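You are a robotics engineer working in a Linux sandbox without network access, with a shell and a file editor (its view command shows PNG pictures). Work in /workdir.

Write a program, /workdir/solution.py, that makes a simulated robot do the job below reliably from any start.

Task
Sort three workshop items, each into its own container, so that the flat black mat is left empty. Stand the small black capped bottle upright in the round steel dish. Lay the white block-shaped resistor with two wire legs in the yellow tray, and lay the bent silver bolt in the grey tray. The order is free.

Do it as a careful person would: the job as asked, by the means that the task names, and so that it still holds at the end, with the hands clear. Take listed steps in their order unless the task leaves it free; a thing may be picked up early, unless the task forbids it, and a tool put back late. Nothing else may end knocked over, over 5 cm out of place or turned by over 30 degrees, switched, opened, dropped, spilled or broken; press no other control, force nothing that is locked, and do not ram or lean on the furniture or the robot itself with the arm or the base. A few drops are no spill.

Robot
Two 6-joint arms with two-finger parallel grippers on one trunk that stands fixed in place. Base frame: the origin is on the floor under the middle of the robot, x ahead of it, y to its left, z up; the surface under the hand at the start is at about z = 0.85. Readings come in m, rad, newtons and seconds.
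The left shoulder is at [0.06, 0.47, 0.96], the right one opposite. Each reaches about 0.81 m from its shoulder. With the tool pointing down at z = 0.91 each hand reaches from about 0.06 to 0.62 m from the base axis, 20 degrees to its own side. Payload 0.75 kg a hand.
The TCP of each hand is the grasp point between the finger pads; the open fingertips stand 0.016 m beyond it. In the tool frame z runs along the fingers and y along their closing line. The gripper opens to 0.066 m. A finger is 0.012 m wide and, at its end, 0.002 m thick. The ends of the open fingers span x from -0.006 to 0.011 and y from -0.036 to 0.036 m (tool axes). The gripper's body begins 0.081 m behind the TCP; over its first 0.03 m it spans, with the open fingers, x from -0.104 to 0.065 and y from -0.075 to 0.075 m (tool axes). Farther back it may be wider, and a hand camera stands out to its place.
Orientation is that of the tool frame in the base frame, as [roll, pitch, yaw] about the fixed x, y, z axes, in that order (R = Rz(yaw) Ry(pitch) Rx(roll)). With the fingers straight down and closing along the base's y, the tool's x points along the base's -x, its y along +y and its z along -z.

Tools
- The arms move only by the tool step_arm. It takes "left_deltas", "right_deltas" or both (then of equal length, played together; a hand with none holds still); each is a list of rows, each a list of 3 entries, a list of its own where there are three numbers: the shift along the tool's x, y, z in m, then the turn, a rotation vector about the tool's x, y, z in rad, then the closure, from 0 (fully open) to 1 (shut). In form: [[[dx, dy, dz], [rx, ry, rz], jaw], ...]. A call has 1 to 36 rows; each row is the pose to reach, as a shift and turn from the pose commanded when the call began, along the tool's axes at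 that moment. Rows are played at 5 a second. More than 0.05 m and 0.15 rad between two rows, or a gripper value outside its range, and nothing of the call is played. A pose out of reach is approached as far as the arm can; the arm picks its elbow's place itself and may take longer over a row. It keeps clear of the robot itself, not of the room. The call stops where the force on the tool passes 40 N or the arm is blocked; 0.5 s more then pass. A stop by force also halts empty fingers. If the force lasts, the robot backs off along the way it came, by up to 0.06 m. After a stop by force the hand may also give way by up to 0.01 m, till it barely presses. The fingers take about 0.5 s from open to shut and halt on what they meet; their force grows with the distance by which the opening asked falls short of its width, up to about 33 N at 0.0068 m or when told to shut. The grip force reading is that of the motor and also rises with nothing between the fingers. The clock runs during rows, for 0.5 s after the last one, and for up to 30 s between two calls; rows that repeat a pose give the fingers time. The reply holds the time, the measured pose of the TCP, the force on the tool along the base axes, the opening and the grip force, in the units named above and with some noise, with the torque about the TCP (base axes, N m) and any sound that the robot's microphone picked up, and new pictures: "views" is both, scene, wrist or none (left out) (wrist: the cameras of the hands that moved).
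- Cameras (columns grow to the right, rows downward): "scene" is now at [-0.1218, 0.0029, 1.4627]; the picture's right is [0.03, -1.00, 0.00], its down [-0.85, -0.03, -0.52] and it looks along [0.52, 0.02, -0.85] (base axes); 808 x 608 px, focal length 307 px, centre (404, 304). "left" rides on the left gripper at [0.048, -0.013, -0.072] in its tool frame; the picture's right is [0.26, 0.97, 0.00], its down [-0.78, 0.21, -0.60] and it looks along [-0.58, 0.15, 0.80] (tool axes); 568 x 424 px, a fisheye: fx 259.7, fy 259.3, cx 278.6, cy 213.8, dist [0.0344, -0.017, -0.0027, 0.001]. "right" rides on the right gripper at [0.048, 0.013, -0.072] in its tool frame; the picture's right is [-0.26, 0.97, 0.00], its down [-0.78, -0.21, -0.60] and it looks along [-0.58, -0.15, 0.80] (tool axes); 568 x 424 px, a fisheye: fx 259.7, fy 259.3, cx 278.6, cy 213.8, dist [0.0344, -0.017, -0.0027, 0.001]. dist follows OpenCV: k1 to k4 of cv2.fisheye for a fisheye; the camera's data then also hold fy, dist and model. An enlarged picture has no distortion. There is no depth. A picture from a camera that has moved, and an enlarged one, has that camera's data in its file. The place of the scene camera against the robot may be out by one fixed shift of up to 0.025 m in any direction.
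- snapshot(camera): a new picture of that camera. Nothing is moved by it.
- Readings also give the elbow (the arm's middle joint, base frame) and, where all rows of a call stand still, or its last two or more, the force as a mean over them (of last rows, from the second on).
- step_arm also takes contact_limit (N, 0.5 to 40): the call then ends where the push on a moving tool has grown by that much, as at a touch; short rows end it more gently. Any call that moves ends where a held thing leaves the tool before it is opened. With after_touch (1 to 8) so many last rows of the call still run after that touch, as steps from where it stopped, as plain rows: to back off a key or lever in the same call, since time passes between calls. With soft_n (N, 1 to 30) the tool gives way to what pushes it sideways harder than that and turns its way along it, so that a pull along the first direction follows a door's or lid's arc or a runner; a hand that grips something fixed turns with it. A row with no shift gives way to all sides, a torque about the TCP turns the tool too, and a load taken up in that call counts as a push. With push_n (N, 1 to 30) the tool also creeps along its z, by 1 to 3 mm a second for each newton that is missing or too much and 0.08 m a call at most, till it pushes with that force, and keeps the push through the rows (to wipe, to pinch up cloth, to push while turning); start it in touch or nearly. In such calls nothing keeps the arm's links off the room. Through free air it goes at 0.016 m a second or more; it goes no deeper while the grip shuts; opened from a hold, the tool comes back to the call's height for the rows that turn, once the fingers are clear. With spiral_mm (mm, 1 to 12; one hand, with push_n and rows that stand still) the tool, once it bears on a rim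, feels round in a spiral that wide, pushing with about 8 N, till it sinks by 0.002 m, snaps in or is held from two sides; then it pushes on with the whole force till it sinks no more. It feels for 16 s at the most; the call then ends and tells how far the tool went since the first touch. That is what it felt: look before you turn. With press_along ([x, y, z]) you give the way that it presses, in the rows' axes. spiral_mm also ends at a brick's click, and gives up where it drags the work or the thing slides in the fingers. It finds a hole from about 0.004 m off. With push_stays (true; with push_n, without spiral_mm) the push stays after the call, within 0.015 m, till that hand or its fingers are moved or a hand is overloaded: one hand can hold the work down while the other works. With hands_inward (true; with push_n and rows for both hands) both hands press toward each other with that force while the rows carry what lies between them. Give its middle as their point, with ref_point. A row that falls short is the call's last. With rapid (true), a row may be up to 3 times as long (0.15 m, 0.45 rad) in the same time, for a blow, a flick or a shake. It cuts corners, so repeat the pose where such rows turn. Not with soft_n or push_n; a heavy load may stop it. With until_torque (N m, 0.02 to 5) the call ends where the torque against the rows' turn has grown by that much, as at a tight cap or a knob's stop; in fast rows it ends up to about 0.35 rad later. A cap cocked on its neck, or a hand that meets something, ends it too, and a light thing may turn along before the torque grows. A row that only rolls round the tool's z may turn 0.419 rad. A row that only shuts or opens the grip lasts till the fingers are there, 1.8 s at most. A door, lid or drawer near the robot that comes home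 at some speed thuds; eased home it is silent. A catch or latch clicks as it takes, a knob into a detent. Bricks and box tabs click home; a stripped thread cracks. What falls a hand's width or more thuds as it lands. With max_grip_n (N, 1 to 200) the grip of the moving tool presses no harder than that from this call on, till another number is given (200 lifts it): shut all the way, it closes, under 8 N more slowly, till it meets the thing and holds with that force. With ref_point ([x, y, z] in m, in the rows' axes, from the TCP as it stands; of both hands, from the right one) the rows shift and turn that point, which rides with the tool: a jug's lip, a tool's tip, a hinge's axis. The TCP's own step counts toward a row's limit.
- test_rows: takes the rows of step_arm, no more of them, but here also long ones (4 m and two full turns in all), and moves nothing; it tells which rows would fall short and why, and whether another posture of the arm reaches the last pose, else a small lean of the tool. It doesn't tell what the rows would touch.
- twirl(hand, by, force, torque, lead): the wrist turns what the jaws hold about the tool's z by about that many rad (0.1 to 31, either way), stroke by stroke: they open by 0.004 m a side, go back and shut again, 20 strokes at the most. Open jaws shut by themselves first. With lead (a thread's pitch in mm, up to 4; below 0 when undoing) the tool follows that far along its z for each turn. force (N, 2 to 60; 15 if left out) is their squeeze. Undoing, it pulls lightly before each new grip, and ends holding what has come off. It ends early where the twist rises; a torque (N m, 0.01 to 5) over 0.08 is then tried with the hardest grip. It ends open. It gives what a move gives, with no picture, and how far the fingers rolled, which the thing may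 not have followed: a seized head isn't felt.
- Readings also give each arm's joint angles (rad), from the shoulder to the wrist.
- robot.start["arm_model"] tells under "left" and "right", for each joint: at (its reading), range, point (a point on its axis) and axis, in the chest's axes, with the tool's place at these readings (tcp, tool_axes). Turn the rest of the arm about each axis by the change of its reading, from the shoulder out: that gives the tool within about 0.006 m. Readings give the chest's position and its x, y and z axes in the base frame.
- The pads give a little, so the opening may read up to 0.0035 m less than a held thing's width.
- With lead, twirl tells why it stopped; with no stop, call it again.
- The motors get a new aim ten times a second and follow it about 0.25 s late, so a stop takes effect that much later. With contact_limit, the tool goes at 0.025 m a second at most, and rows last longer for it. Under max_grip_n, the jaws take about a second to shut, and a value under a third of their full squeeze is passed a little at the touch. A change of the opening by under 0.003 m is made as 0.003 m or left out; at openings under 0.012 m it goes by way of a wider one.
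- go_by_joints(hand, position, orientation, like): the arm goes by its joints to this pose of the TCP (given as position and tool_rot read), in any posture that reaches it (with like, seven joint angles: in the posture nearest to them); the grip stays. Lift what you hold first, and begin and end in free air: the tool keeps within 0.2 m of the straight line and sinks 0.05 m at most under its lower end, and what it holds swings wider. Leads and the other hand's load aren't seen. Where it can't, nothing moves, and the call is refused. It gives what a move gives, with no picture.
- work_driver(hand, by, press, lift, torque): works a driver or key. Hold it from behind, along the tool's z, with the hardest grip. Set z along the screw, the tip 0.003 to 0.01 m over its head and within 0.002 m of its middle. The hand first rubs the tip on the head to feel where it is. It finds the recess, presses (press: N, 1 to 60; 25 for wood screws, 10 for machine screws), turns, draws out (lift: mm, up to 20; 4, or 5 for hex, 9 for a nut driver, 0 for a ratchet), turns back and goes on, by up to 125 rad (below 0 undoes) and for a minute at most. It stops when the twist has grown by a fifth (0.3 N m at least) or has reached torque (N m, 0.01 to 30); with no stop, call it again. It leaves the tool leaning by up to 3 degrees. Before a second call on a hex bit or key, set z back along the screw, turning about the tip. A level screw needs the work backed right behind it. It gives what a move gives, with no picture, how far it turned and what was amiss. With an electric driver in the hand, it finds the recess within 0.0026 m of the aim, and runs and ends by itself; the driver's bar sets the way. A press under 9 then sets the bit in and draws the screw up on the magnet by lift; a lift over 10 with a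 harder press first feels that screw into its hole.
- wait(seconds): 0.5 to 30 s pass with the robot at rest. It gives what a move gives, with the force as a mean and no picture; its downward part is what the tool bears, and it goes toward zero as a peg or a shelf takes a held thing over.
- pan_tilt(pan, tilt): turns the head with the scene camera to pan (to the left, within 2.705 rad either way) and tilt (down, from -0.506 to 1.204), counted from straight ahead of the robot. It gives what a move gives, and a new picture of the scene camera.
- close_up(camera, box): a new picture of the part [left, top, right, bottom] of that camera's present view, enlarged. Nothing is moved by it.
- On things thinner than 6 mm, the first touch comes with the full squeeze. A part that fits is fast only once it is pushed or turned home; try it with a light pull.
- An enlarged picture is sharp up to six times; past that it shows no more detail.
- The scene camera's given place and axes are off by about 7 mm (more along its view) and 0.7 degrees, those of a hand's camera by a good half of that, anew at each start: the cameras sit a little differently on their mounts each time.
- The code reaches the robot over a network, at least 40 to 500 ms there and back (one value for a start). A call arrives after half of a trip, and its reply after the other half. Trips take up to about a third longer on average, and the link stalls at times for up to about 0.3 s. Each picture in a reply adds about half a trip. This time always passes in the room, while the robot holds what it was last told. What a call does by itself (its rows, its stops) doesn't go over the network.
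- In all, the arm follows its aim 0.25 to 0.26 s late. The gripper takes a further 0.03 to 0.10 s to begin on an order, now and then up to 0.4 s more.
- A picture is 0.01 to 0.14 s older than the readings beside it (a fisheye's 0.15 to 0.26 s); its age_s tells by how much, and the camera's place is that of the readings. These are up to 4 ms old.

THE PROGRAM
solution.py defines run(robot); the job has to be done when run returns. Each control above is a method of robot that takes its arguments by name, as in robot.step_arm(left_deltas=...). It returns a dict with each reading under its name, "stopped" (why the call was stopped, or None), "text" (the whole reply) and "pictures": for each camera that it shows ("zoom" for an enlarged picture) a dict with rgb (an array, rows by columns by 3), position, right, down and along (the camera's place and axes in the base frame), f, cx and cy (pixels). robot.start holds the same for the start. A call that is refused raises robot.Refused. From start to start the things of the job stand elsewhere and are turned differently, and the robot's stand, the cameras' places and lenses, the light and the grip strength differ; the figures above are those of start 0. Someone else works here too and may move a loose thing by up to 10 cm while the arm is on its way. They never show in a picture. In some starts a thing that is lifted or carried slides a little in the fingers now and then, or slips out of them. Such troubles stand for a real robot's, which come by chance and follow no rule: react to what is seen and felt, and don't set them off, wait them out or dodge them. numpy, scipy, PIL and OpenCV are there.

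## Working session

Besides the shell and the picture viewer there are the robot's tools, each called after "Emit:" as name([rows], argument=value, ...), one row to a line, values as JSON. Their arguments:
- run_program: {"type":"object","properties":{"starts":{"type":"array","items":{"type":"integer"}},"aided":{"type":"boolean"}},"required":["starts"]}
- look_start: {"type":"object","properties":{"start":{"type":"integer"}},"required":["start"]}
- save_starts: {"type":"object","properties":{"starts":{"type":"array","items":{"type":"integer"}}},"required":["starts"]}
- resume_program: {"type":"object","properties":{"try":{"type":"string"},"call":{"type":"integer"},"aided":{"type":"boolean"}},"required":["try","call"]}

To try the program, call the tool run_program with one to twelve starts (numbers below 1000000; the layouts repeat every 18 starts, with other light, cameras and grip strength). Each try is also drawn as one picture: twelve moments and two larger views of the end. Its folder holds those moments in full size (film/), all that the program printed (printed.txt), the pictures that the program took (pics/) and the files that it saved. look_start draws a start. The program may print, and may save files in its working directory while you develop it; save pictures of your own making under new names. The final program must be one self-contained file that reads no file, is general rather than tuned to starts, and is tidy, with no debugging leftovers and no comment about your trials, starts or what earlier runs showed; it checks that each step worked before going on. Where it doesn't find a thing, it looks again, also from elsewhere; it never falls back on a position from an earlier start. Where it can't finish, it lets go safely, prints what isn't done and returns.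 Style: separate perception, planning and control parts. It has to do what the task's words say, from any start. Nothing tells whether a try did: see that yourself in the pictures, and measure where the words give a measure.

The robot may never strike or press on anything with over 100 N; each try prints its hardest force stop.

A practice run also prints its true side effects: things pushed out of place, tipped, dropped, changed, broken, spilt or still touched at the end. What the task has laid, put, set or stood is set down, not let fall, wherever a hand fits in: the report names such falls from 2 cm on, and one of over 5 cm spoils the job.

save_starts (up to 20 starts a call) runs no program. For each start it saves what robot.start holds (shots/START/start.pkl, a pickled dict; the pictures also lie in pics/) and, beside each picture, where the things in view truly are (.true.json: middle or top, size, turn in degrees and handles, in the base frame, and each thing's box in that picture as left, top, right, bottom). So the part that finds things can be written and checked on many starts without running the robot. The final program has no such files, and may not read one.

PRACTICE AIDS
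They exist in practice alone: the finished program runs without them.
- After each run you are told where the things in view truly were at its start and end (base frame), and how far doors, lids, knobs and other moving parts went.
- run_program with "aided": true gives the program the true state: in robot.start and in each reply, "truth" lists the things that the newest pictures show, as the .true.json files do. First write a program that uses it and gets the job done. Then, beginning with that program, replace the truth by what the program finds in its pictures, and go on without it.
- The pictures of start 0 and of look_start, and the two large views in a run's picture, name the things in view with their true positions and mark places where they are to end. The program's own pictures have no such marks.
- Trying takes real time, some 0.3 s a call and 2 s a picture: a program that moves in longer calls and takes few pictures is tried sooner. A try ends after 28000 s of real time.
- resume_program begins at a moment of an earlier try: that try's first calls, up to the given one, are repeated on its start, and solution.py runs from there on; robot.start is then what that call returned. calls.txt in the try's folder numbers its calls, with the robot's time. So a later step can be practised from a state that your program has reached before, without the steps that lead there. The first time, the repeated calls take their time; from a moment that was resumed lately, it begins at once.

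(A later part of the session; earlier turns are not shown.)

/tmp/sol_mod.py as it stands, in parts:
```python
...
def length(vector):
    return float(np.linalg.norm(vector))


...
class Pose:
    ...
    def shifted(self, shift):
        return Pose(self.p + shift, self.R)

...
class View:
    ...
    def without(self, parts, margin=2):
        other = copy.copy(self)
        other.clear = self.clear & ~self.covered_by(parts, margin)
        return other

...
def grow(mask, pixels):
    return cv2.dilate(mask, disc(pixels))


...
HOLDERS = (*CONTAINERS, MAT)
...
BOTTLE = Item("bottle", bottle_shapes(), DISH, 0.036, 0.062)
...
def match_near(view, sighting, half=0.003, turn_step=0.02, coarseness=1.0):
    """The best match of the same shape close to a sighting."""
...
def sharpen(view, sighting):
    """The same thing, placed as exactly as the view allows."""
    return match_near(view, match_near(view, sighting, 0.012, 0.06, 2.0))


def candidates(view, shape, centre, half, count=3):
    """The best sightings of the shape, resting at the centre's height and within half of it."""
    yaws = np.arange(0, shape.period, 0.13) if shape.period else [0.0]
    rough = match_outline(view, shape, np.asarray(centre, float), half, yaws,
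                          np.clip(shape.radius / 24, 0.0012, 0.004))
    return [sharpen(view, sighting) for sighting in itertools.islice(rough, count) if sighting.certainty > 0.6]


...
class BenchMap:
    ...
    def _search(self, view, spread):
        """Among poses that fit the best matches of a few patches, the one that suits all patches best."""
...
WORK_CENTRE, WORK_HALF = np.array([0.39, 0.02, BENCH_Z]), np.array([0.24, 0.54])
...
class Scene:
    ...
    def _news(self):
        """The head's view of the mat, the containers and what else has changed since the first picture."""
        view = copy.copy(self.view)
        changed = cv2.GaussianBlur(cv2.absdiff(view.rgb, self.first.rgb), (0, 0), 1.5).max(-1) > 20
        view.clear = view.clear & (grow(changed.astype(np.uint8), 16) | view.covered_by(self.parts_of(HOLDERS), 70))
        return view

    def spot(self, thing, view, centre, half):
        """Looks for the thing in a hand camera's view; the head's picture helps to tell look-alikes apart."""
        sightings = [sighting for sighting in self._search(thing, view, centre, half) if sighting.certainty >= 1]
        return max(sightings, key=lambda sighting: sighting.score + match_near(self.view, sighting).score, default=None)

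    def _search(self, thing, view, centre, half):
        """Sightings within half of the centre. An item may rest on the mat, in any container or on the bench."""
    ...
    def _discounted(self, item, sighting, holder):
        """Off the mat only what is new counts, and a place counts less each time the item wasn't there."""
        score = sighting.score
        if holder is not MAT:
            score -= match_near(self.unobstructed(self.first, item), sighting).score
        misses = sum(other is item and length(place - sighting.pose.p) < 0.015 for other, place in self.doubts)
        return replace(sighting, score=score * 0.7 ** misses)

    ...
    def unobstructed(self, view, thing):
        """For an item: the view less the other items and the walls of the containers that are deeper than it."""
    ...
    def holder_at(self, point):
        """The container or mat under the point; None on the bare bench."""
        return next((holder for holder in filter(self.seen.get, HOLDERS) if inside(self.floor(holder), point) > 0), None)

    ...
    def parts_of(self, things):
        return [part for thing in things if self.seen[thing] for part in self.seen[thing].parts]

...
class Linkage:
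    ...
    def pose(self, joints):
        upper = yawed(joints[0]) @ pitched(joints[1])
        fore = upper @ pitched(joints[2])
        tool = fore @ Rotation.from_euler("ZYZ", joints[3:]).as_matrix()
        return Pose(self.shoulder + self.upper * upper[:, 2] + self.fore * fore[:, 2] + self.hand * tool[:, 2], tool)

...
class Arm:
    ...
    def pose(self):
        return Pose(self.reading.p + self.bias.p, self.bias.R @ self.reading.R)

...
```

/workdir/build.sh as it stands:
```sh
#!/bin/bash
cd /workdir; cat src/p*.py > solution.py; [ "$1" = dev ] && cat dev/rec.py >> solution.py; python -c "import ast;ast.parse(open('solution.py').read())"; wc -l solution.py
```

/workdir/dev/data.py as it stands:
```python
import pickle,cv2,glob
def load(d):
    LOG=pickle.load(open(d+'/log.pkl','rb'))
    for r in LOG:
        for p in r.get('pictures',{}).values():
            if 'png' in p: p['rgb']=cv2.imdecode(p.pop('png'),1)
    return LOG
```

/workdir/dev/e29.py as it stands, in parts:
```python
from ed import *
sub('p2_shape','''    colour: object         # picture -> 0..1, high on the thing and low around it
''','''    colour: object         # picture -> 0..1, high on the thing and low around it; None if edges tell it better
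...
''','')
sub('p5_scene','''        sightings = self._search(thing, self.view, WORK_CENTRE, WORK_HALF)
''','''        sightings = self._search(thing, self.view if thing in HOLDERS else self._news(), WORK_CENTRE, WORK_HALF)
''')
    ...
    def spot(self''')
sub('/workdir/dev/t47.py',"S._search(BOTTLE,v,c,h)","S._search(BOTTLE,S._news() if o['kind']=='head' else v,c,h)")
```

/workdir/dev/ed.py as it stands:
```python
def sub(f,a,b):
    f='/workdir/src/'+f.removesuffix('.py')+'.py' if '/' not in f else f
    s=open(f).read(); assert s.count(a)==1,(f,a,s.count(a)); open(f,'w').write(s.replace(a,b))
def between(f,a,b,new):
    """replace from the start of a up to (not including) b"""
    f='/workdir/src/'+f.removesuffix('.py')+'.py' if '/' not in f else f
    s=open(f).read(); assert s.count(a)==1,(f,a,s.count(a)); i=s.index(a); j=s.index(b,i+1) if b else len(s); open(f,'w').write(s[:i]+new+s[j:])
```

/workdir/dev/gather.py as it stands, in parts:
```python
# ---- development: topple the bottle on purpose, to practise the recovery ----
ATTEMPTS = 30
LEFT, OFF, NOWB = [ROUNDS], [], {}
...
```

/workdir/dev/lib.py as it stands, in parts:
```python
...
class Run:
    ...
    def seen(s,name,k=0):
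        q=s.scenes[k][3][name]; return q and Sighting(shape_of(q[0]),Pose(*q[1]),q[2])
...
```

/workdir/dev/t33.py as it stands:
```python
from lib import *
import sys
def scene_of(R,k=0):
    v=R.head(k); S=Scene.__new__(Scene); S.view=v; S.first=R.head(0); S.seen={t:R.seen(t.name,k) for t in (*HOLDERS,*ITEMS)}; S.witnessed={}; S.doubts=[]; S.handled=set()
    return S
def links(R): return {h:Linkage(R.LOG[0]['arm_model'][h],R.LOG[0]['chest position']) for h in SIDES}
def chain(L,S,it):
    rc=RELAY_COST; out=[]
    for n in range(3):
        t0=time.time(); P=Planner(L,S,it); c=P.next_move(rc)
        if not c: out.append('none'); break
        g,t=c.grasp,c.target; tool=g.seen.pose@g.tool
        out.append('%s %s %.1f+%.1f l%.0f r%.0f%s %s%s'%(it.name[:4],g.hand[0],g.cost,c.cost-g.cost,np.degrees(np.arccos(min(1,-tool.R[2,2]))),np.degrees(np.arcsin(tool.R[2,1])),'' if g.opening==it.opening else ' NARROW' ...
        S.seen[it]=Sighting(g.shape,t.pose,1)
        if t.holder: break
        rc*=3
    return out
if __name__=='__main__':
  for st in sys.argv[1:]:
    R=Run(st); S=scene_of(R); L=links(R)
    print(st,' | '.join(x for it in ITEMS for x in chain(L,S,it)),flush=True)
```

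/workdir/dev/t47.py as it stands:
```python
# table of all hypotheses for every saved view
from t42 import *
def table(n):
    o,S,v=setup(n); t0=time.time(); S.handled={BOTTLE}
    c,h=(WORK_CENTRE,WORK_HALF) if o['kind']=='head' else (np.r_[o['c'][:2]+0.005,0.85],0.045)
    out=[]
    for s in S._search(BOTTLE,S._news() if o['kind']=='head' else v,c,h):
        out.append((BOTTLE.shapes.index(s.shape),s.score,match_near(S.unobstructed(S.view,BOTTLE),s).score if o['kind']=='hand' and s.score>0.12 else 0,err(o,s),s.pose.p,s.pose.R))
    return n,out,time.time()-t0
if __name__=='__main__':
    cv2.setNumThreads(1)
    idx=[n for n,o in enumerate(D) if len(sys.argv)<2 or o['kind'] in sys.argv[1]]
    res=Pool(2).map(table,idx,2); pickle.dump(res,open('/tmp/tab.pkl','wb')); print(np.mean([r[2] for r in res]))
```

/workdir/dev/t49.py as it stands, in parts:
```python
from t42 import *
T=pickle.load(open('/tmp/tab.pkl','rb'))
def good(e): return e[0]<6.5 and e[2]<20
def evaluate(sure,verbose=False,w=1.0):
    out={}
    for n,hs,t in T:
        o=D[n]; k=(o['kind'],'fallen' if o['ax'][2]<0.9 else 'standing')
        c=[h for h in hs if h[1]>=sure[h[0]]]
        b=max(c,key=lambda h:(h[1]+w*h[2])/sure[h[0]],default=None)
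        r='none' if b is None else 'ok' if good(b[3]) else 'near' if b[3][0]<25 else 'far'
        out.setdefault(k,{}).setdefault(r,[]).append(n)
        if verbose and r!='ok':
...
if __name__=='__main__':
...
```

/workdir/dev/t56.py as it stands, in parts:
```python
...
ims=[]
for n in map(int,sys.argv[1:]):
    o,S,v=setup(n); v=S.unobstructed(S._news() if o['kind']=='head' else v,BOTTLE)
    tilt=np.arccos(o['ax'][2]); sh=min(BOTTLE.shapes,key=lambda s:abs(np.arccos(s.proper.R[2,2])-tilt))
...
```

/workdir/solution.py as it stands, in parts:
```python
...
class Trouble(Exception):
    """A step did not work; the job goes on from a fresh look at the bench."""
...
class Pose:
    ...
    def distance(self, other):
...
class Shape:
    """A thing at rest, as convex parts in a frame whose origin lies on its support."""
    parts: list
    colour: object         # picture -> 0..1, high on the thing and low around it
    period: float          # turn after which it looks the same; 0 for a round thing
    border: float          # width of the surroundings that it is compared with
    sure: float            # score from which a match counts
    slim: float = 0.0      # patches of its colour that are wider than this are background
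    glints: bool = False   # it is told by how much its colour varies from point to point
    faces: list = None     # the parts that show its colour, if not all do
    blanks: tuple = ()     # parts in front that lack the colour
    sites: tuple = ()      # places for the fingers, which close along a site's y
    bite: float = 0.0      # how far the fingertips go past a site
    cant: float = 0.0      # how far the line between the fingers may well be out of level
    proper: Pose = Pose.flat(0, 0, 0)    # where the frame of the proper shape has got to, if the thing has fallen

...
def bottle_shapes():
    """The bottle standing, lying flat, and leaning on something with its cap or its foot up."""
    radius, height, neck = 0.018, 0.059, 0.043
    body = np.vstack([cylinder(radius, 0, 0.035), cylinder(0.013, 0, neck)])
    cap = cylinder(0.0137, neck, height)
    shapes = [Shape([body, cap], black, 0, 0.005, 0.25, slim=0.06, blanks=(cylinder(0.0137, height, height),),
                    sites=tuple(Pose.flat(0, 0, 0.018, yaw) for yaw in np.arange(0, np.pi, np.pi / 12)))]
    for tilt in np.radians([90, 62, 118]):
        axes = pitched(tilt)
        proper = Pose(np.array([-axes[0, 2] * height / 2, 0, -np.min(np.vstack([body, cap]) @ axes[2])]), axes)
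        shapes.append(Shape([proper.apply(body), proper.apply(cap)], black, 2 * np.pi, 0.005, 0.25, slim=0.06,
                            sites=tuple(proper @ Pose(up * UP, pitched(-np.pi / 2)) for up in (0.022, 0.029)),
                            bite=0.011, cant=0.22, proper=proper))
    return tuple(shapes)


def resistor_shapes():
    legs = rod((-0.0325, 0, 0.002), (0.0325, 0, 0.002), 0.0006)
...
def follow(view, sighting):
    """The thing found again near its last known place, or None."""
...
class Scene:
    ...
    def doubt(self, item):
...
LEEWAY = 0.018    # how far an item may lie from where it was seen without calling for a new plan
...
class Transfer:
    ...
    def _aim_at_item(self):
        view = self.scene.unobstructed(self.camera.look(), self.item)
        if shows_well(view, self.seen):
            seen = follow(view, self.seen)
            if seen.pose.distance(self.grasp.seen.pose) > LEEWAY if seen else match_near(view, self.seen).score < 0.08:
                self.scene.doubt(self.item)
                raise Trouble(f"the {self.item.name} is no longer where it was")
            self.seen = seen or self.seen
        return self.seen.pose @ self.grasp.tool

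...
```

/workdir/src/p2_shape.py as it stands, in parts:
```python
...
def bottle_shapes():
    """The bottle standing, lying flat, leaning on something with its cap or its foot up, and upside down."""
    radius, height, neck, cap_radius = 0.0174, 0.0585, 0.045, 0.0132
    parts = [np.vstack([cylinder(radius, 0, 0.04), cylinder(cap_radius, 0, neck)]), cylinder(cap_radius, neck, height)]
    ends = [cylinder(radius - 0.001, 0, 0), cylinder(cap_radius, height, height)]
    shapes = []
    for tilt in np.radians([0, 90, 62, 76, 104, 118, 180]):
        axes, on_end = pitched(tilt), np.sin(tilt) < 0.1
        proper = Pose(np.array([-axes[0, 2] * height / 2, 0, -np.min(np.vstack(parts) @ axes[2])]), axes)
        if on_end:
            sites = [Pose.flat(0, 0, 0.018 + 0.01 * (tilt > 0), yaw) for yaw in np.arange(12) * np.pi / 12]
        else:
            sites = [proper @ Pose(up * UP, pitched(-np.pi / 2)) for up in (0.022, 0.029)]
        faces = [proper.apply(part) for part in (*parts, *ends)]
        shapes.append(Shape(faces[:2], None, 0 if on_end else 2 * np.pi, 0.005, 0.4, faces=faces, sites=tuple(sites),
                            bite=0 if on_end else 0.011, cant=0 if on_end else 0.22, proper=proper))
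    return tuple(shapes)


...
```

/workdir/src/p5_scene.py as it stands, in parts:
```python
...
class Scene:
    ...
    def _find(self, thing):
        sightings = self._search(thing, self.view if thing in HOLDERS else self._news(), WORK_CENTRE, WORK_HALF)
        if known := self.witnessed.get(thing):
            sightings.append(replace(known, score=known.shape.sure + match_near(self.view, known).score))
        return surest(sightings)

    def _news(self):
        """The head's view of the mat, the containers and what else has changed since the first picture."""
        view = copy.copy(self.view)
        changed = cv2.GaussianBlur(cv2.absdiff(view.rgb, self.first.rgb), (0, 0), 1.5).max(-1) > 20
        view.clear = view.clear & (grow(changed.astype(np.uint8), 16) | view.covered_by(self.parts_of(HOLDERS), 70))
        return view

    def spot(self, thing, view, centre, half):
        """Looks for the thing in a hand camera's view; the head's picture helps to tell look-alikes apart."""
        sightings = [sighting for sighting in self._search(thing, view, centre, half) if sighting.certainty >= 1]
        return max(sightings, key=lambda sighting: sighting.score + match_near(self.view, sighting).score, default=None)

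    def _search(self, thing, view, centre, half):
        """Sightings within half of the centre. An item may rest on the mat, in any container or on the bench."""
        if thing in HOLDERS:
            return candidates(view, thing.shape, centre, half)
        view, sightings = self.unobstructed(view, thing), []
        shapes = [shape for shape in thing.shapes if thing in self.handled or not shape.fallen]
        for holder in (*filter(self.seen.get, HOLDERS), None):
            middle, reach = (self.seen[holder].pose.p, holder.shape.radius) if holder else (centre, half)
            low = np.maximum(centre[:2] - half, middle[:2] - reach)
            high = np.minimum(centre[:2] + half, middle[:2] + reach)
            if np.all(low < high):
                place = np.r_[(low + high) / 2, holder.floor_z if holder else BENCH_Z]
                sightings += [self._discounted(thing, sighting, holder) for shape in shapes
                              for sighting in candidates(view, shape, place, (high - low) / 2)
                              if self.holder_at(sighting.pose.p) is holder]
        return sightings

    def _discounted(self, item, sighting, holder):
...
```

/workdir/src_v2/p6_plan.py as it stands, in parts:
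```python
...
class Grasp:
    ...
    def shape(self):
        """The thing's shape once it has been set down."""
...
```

View /tmp/a.png

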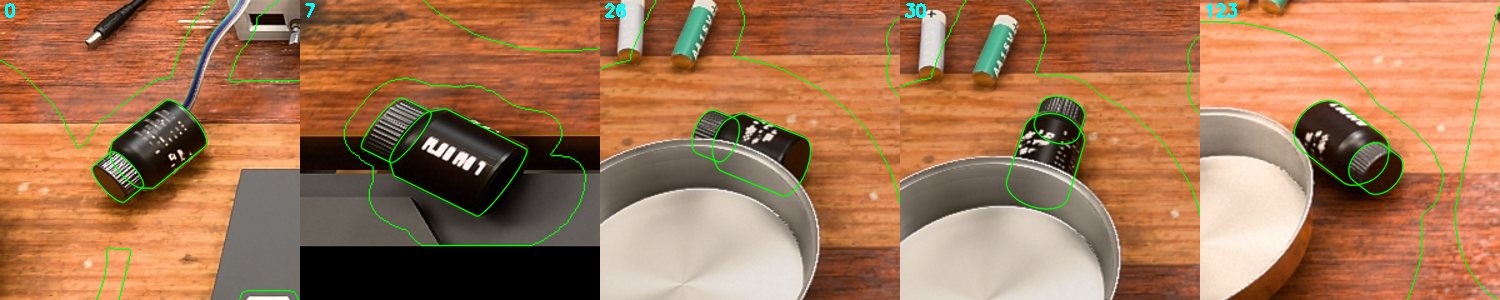

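```bash
cd /workdir/dev; cat > e30.py <<'E'
from ed import *
sub('p5_scene','''        sightings = self._search(thing, self.view if thing in HOLDERS else self._news(), WORK_CENTRE, WORK_HALF)
''','''        sightings = self._search(thing, self.view, WORK_CENTRE, WORK_HALF)
''')
between('p5_scene','''    def _news(self):''','''    def spot(self''','')
sub('p5_scene','''                sightings += [self._discounted(thing, sighting, holder) for shape in shapes
                              for sighting in candidates(view, shape, place, (high - low) / 2)
                              if self.holder_at(sighting.pose.p) is holder]
        return sightings
''','''                shown = view if holder else self._bare_bench(view)
                sightings += [self._discounted(thing, sighting, holder) for shape in shapes
                              for sighting in candidates(shown, shape, place, (high - low) / 2)
                              if self.holder_at(sighting.pose.p) is holder]
        return sightings

    def _bare_bench(self, view):
        """The view less the mat and the containers; the head's also less all that is as in its first picture."""
        view = view.without(self.parts_of(HOLDERS))
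        if view.pose is self.view.pose:
            changed = cv2.GaussianBlur(cv2.absdiff(view.rgb, self.first.rgb), (0, 0), 1.5).max(-1) > 20
            view.clear &= grow(changed.astype(np.uint8), 20)
        return view
''')
sub('/workdir/dev/t47.py',"S._news() if o['kind']=='head' else v","S.view if o['kind']=='head' else v")
sub('/workdir/dev/t56.py',"S._news() if o['kind']=='head' else v","v")
E
while pgrep -f "t47.py" >/dev/null; do sleep 3; done; pkill -f t48.py; python e30.py; cat /tmp/t47.out; python - <<'E'
from t49 import *
evaluate([0.45]*7,True)
print(np.array(sorted(max([h[1] for h in hs if good(h[3])],default=0) for n,hs,t in T))[:30])
print(np.array(sorted(max([h[1] for h in hs if h[3][0]>30],default=0) for n,hs,t in T))[-20:])
E
```

```text
4.09750759601593
33 ('hand', 'fallen') tilt 90 near s1 0.75+0.10 e7/1 | true None
145 ('hand', 'standing') tilt 0 none None | true s0 0.40+0.06
[0.45, 0.45, 0.45, 0.45, 0.45, 0.45, 0.45] {'hand fall': {'ok': 91, 'near': 1}, 'hand stan': {'ok': 17, 'none': 1}}
[0.   0.4  0.52 0.52 0.53 0.53 0.54 0.55 0.56 0.57 0.58 0.59 0.59 0.59 0.6  0.6  0.6  0.61 0.62 0.62 0.63 0.63 0.63 0.65 0.65 0.67 0.68 0.68 0.69 0.69]
[0.41 0.42 0.42 0.43 0.44 0.44 0.45 0.45 0.45 0.45 0.45 0.47 0.47 0.47 0.47 0.47 0.48 0.48 0.49 0.53]
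```

```bash
cd /workdir/dev; python - <<'E'
from ed import *
sub('p2_shape',"0.005, 0.4, faces=faces","0.005, 0.5, faces=faces")
E
time timeout 575 python t48.py 011 012
```

```text
real	3m4.028s
user	5m37.632s
sys	0m6.499s
```

```bash
cd /workdir/dev; cat > t57.py <<'E'
import pickle,numpy as np
np.set_printoptions(suppress=True,precision=2,linewidth=200)
R=pickle.load(open('/tmp/reg.pkl','rb')); A={}
for st,out in R:
    last=max(o[1] for o in out if o[0]=='head')
    for o in out:
        if o[0]=='head':
            _,k,name,old,new,d,home=o
            if (old is None)!=(new is None) or old and (old[0]!=new[0] or d>2.5): print(st,'head',k,name,old,new,d)
            if name=='bottle' and new: A.setdefault('head bottle '+('first' if k==0 else 'later'),[]).append((new[1],d or 0))
            if k==last and name in('bottle','bolt','resistor') and not home: print(st,'NOT HOME',name)
        elif o[0]=='spot':
            if o[3] and o[3]>1.1*o[4]: print(st,o)
        else:
            kind,i,name,so,sn,dd,eo,en=o
            A.setdefault(kind+' '+name,[]).append((so,sn,np.linalg.norm(dd),np.linalg.norm(eo),np.linalg.norm(en)))
            if name=='bottle' and sn<0.52 or name!='bottle' and (np.linalg.norm(dd)>1 or sn<so-0.05): print(st,kind,i,name,'%.2f %.2f'%(so,sn),dd,eo,en)
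for k,v in sorted(A.items()): print(k,len(v)); print(np.percentile(np.array(v),[0,10,50,90,100],axis=0).T)
E
python t57.py
```

```text
58 head 1 bottle (1, 0.48793945414945483) None None
58 aim 36 bottle 0.19 0.40 [ 5.21 -7.68] [-5.46  9.46] [-0.25  1.78]
58 aim 38 bottle 0.17 0.43 [ 5.33 -6.85] [-5.35  9.16] [-0.02  2.31]
58 aim 40 bottle 0.16 0.42 [ 4.41 -6.89] [-4.54  9.25] [-0.13  2.36]
59 head 3 steel dish (0, 0.47583574056625366) (0, 0.7775635123252869) 289.50949852118407
59 head 3 bottle (1, 0.48244180530309677) (0, 0.9407322108745575) 303.81115873751287
59 aim 120 bottle 0.05 0.27 [-9.26 -6.9 ] [ 223.   -222.89] [ 213.74 -229.78]
59 head 4 steel dish (0, 0.5082866549491882) (0, 0.7773190140724182) 289.80683710232046
59 head 4 bottle (0, 0.7355685830116272) (0, 0.8485743999481201) 19.530187261787976
59 ('spot', 129, 'bottle', 1.1722841262817383, 0.7600101232528687)
59 aim 129 bottle 0.33 0.38 [-0.86  0.84] [ 7.91 -2.41] [ 7.05 -1.58]
59 aim 131 bottle 0.35 0.35 [1.38 0.17] [ 8.63 -3.14] [10.02 -2.98]
59 aim 133 bottle 0.42 0.33 [6.41 7.03] [  9.09 -12.14] [15.5  -5.12]
59 head 5 steel dish (0, 0.5093325972557068) (0, 0.7772278189659119) 289.6630328346592
59 head 5 bottle (0, 0.5174507617950439) (0, 0.8522748351097107) 19.441255788000305
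59 ('spot', 142, 'bottle', 1.0703108310699463, 0.6333312392234802)
59 aim 142 bottle 0.24 0.32 [-2.48  2.82] [ 7.33 -4.64] [ 4.85 -1.82]
59 aim 144 bottle 0.29 0.29 [-3.82  2.85] [ 8.12 -5.33] [ 4.3  -2.48]
59 aim 146 bottle 0.31 0.38 [-0.97  0.73] [ 8.87 -2.28] [ 7.91 -1.55]
59 aim 148 bottle 0.36 0.43 [-2.11 -6.11] [10.25 -3.59] [ 8.14 -9.7 ]
59 aim 150 bottle 0.46 0.32 [4.24 7.9 ] [  9.04 -10.75] [13.28 -2.86]
59 head 6 steel dish (0, 0.509423017501831) (0, 0.7777085304260254) 289.69882526027396
59 head 6 bottle (1, 0.3853922914713621) (0, 0.8523394465446472) 47.50880454541777
59 head 7 steel dish (0, 0.510735273361206) (0, 0.7763242125511169) 289.652845672756
59 head 7 bottle (0, 0.6132826805114746) (0, 0.8533948659896851) 16.244839247776113
59 ('spot', 167, 'bottle', 1.226677656173706, 0.6415593028068542)
59 aim 167 bottle 0.26 0.32 [-3.34  1.44] [ 7.59 -4.33] [ 4.25 -2.89]
59 aim 169 bottle 0.33 0.38 [-1.04  1.02] [ 8.16 -2.37] [ 7.12 -1.35]
59 aim 171 bottle 0.31 0.34 [0.03 0.47] [ 9.35 -2.87] [ 9.38 -2.41]
59 aim 173 bottle 0.42 0.35 [4.91 6.02] [ 8.91 -9.47] [13.82 -3.45]
59 aim 175 bottle 0.45 0.33 [0.17 0.32] [  9.15 -11.07] [  9.32 -10.75]
59 ('spot', 210, 'bottle', 1.5882283449172974, 1.340406894683838)
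59 aim 214 bottle 0.56 0.47 [-0.13 -0.42] [-0.11  1.39] [-0.24  0.97]
63 placed 45 bottle 0.08 0.45 [-4.46  4.18] [ 5.19 -4.25] [ 0.73 -0.07]
65 placed 115 resistor 0.28 0.33 [-0.53  4.02] [-11.11 -12.35] [-11.64  -8.33]
67 placed 41 bottle 0.07 0.43 [-0.12  0.1 ] [-0.11 -0.15] [-0.23 -0.05]
70 placed 47 bottle 0.07 0.35 [-1.48 -0.38] [-1.73  0.55] [-3.2   0.17]
73 placed 44 bottle 0.08 0.45 [-0.46  1.25] [ 1.64 -1.67] [ 1.18 -0.42]
74 placed 81 bolt 0.49 0.43 [-0.37 -3.14] [-7.16  0.27] [-7.54 -2.86]
77 aim 94 resistor 0.39 0.42 [ 1.41 -1.  ] [-1.3   0.72] [ 0.11 -0.28]
77 aim 96 resistor 0.31 0.34 [-0.82  0.58] [ 0.59 -0.82] [-0.22 -0.24]
78 head 1 bottle (1, 0.46330922842025757) None None
78 head 2 bottle (1, 0.32361984848976133) None None
78 head 6 bottle (1, 0.25) None None
78 head 8 bottle (1, 0.2571701928973198) None None
78 NOT HOME bottle
81 placed 43 bottle 0.06 0.42 [-1.44  2.76] [ 2.24 -2.3 ] [0.8  0.46]
81 placed 108 resistor 0.82 0.76 [-0.24 -0.02] [-0.08  0.8 ] [-0.32  0.77]
aim bolt 96
[[0.65 0.71 0.77 0.84 0.87]
 [0.65 0.71 0.77 0.84 0.87]
 [0.01 0.04 0.14 0.35 0.54]
 [1.86 2.57 3.25 3.96 4.58]
 [1.61 2.56 3.24 3.99 4.61]]
aim bottle 104
[[  0.05   0.33   0.52   0.61   0.63]
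 [  0.27   0.38   0.75   0.84   0.89]
 [  0.18   0.28   0.44   4.6   11.54]
 [  0.4    0.66   1.26   9.56 315.29]
 [  0.28   0.73   1.15   6.61 313.82]]
aim resistor 108
[[0.23 0.57 0.77 0.85 0.88]
 [0.28 0.58 0.77 0.85 0.88]
 [0.   0.02 0.06 0.44 1.73]
 [0.13 0.42 0.96 1.55 2.06]
 [0.09 0.43 0.91 1.54 2.04]]
head bottle first 24
[[0.7  0.72 0.75 0.79 0.81]
 [0.12 0.19 0.41 0.94 1.03]]
head bottle later 81
[[  0.72   0.76   0.81   0.85   0.94]
 [  0.05   0.13   0.31   0.81 303.81]]
placed bolt 24
[[0.25 0.34 0.45 0.55 0.67]
 [0.25 0.34 0.45 0.55 0.67]
 [0.04 0.06 0.22 0.56 3.16]
 [1.03 1.62 3.21 5.15 7.17]
 [0.84 1.71 3.12 5.22 8.06]]
placed bottle 25
[[0.05 0.07 0.21 0.33 0.56]
 [0.35 0.44 0.59 0.7  0.77]
 [0.13 0.18 1.33 5.29 6.35]
 [0.18 0.94 3.47 6.44 9.08]
 [0.23 0.72 1.26 4.21 4.79]]
placed resistor 30
[[ 0.28  0.59  0.76  0.82  0.84]
 [ 0.33  0.58  0.76  0.81  0.85]
 [ 0.01  0.04  0.21  0.46  4.06]
 [ 0.14  0.58  1.43  3.56 16.61]
 [ 0.18  0.49  1.44  3.8  14.32]]
```

```bash
cd /workdir/dev; grep -l "no longer\|otherwise" ../runs/*/dev.txt | head -30 | while read f; do echo $(echo $f | cut -d/ -f3) $(grep -h "no longer\|otherwise" $f | sed 's/.*TROUBLE//' | sort | uniq -c | tr -s ' \n' ' '); done; cat > t58.py <<'E'
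from lib import *
from t33 import scene_of
from multiprocessing import Pool
def one(d):
    R=Run(d); S=scene_of(R); out=[]; rng=np.random.default_rng(0); n=0
    for e in R.EV:
        if e[0]=='scene' and e is not R.scenes[0]: break
        if e[0]=='follow' and e[1] in R.looks and e[2][0]=='bottle' and length(e[3][0]-S.seen[BOTTLE].pose.p)<0.02:
            v=S.unobstructed(R.view(e[1]),BOTTLE); s=S.seen[BOTTLE]
            q=sharpen(v,s); out.append((1,n,q.score,match_near(v,s).score,0))
            for k in range(6):
                a=rng.uniform(0,6.3); h=replace(s,pose=s.pose.shifted(rng.uniform(0.045,0.06)*np.array([np.cos(a),np.sin(a),0])))
                out.append((0,n,sharpen(v,h).score,match_near(v,h).score,0))
            n+=1
    return out
if __name__=='__main__':
    cv2.setNumThreads(1)
    A=np.array([x for o in Pool(2).map(one,sorted(glob.glob('/workdir/runs/01[12]*'))) for x in o])
    for p in (1,0):
        for n in range(3):
            B=A[(A[:,0]==p)&(A[:,1]==n)]; print('present' if p else 'absent',n,len(B),np.percentile(B[:,2],[0,5,50,90,97,100]),np.percentile(B[:,3],[0,5,50,90,97,100]))
E
python t58.py
```

```text
005_start37 5 the bolt is no longer where it was
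006_start40 4 the resistor is no longer where it was
007_start41 1 the bolt lies otherwise than it seemed
007_start42 2 the bottle is no longer where it was
007_start45 1 the resistor is no longer where it was
008_start48 1 the resistor is no longer where it was
008_start54 1 the resistor lies otherwise than it seemed
008_start56 1 the resistor is no longer where it was
010_start0 1 the bottle is no longer where it was 3 the bottle lies otherwise than it seemed
010_start12 1 the bottle lies otherwise than it seemed 1 the resistor lies otherwise than it seemed
010_start16 1 the resistor lies otherwise than it seemed
010_start2 1 the bolt is no longer where it was
010_start7 1 the bolt is no longer where it was 4 the bolt lies otherwise than it seemed
011_start59 3 the bottle is no longer where it was 1 the bottle lies otherwise than it seemed
013_start11 1 the steel dish is no longer where it was
present 0 24 [0.71 0.71 0.76 0.8  0.84 0.85] [0.7  0.71 0.75 0.79 0.83 0.83]
present 1 24 [0.7  0.71 0.76 0.81 0.83 0.84] [0.69 0.7  0.76 0.79 0.82 0.82]
present 2 22 [0.73 0.73 0.76 0.84 0.86 0.87] [0.72 0.72 0.76 0.84 0.86 0.87]
absent 0 144 [0.02 0.05 0.09 0.13 0.16 0.17] [0.   0.   0.02 0.09 0.12 0.16]
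absent 1 144 [0.02 0.05 0.11 0.16 0.2  0.21] [0.   0.   0.05 0.12 0.14 0.2 ]
absent 2 132 [0.   0.04 0.11 0.14 0.17 0.22] [0.   0.   0.02 0.08 0.1  0.15]
```

```bash
cd /workdir/dev; cat > e31.py <<'E'
from ed import *
sub('p2_shape','''    slim: float = 0.0 ''','''    trace: float = 0.08    # score under which the thing is surely not there
    slim: float = 0.0 ''')
between('p2_shape','''        shapes.append(Shape(faces[:2]''','''    return tuple(shapes)


def resistor''','''        shapes.append(Shape(faces[:2], None, 0 if on_end else 2 * np.pi, 0.005, 0.5 if tilt else 0.43, trace=0.24,
                            faces=faces, sites=tuple(sites), bite=0 if on_end else 0.011, cant=0 if on_end else 0.22,
                            proper=proper))
''')
between('p8_task','''            seen = follow(view, self.seen)
            if seen.pose''','''                self.scene.doubt(self.item)
                raise Trouble(f"the {self.item.name} is no longer''','''            seen = follow(view, self.seen)
            if (seen.pose.distance(self.grasp.seen.pose) > LEEWAY if seen
                    else match_near(view, self.seen).score < self.seen.shape.trace):
''')
sub('/workdir/dev/gather.py','ATTEMPTS = 30','ATTEMPTS = 16')
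E
python e31.py; cd ..; ./build.sh dev; (echo "ROUNDS, USE_TRUTH, KINDS = 2, False, ['dish','dish','mat','way','way']"; cat dev/gather.py) >> solution.py
```

```text
1730 solution.py
```

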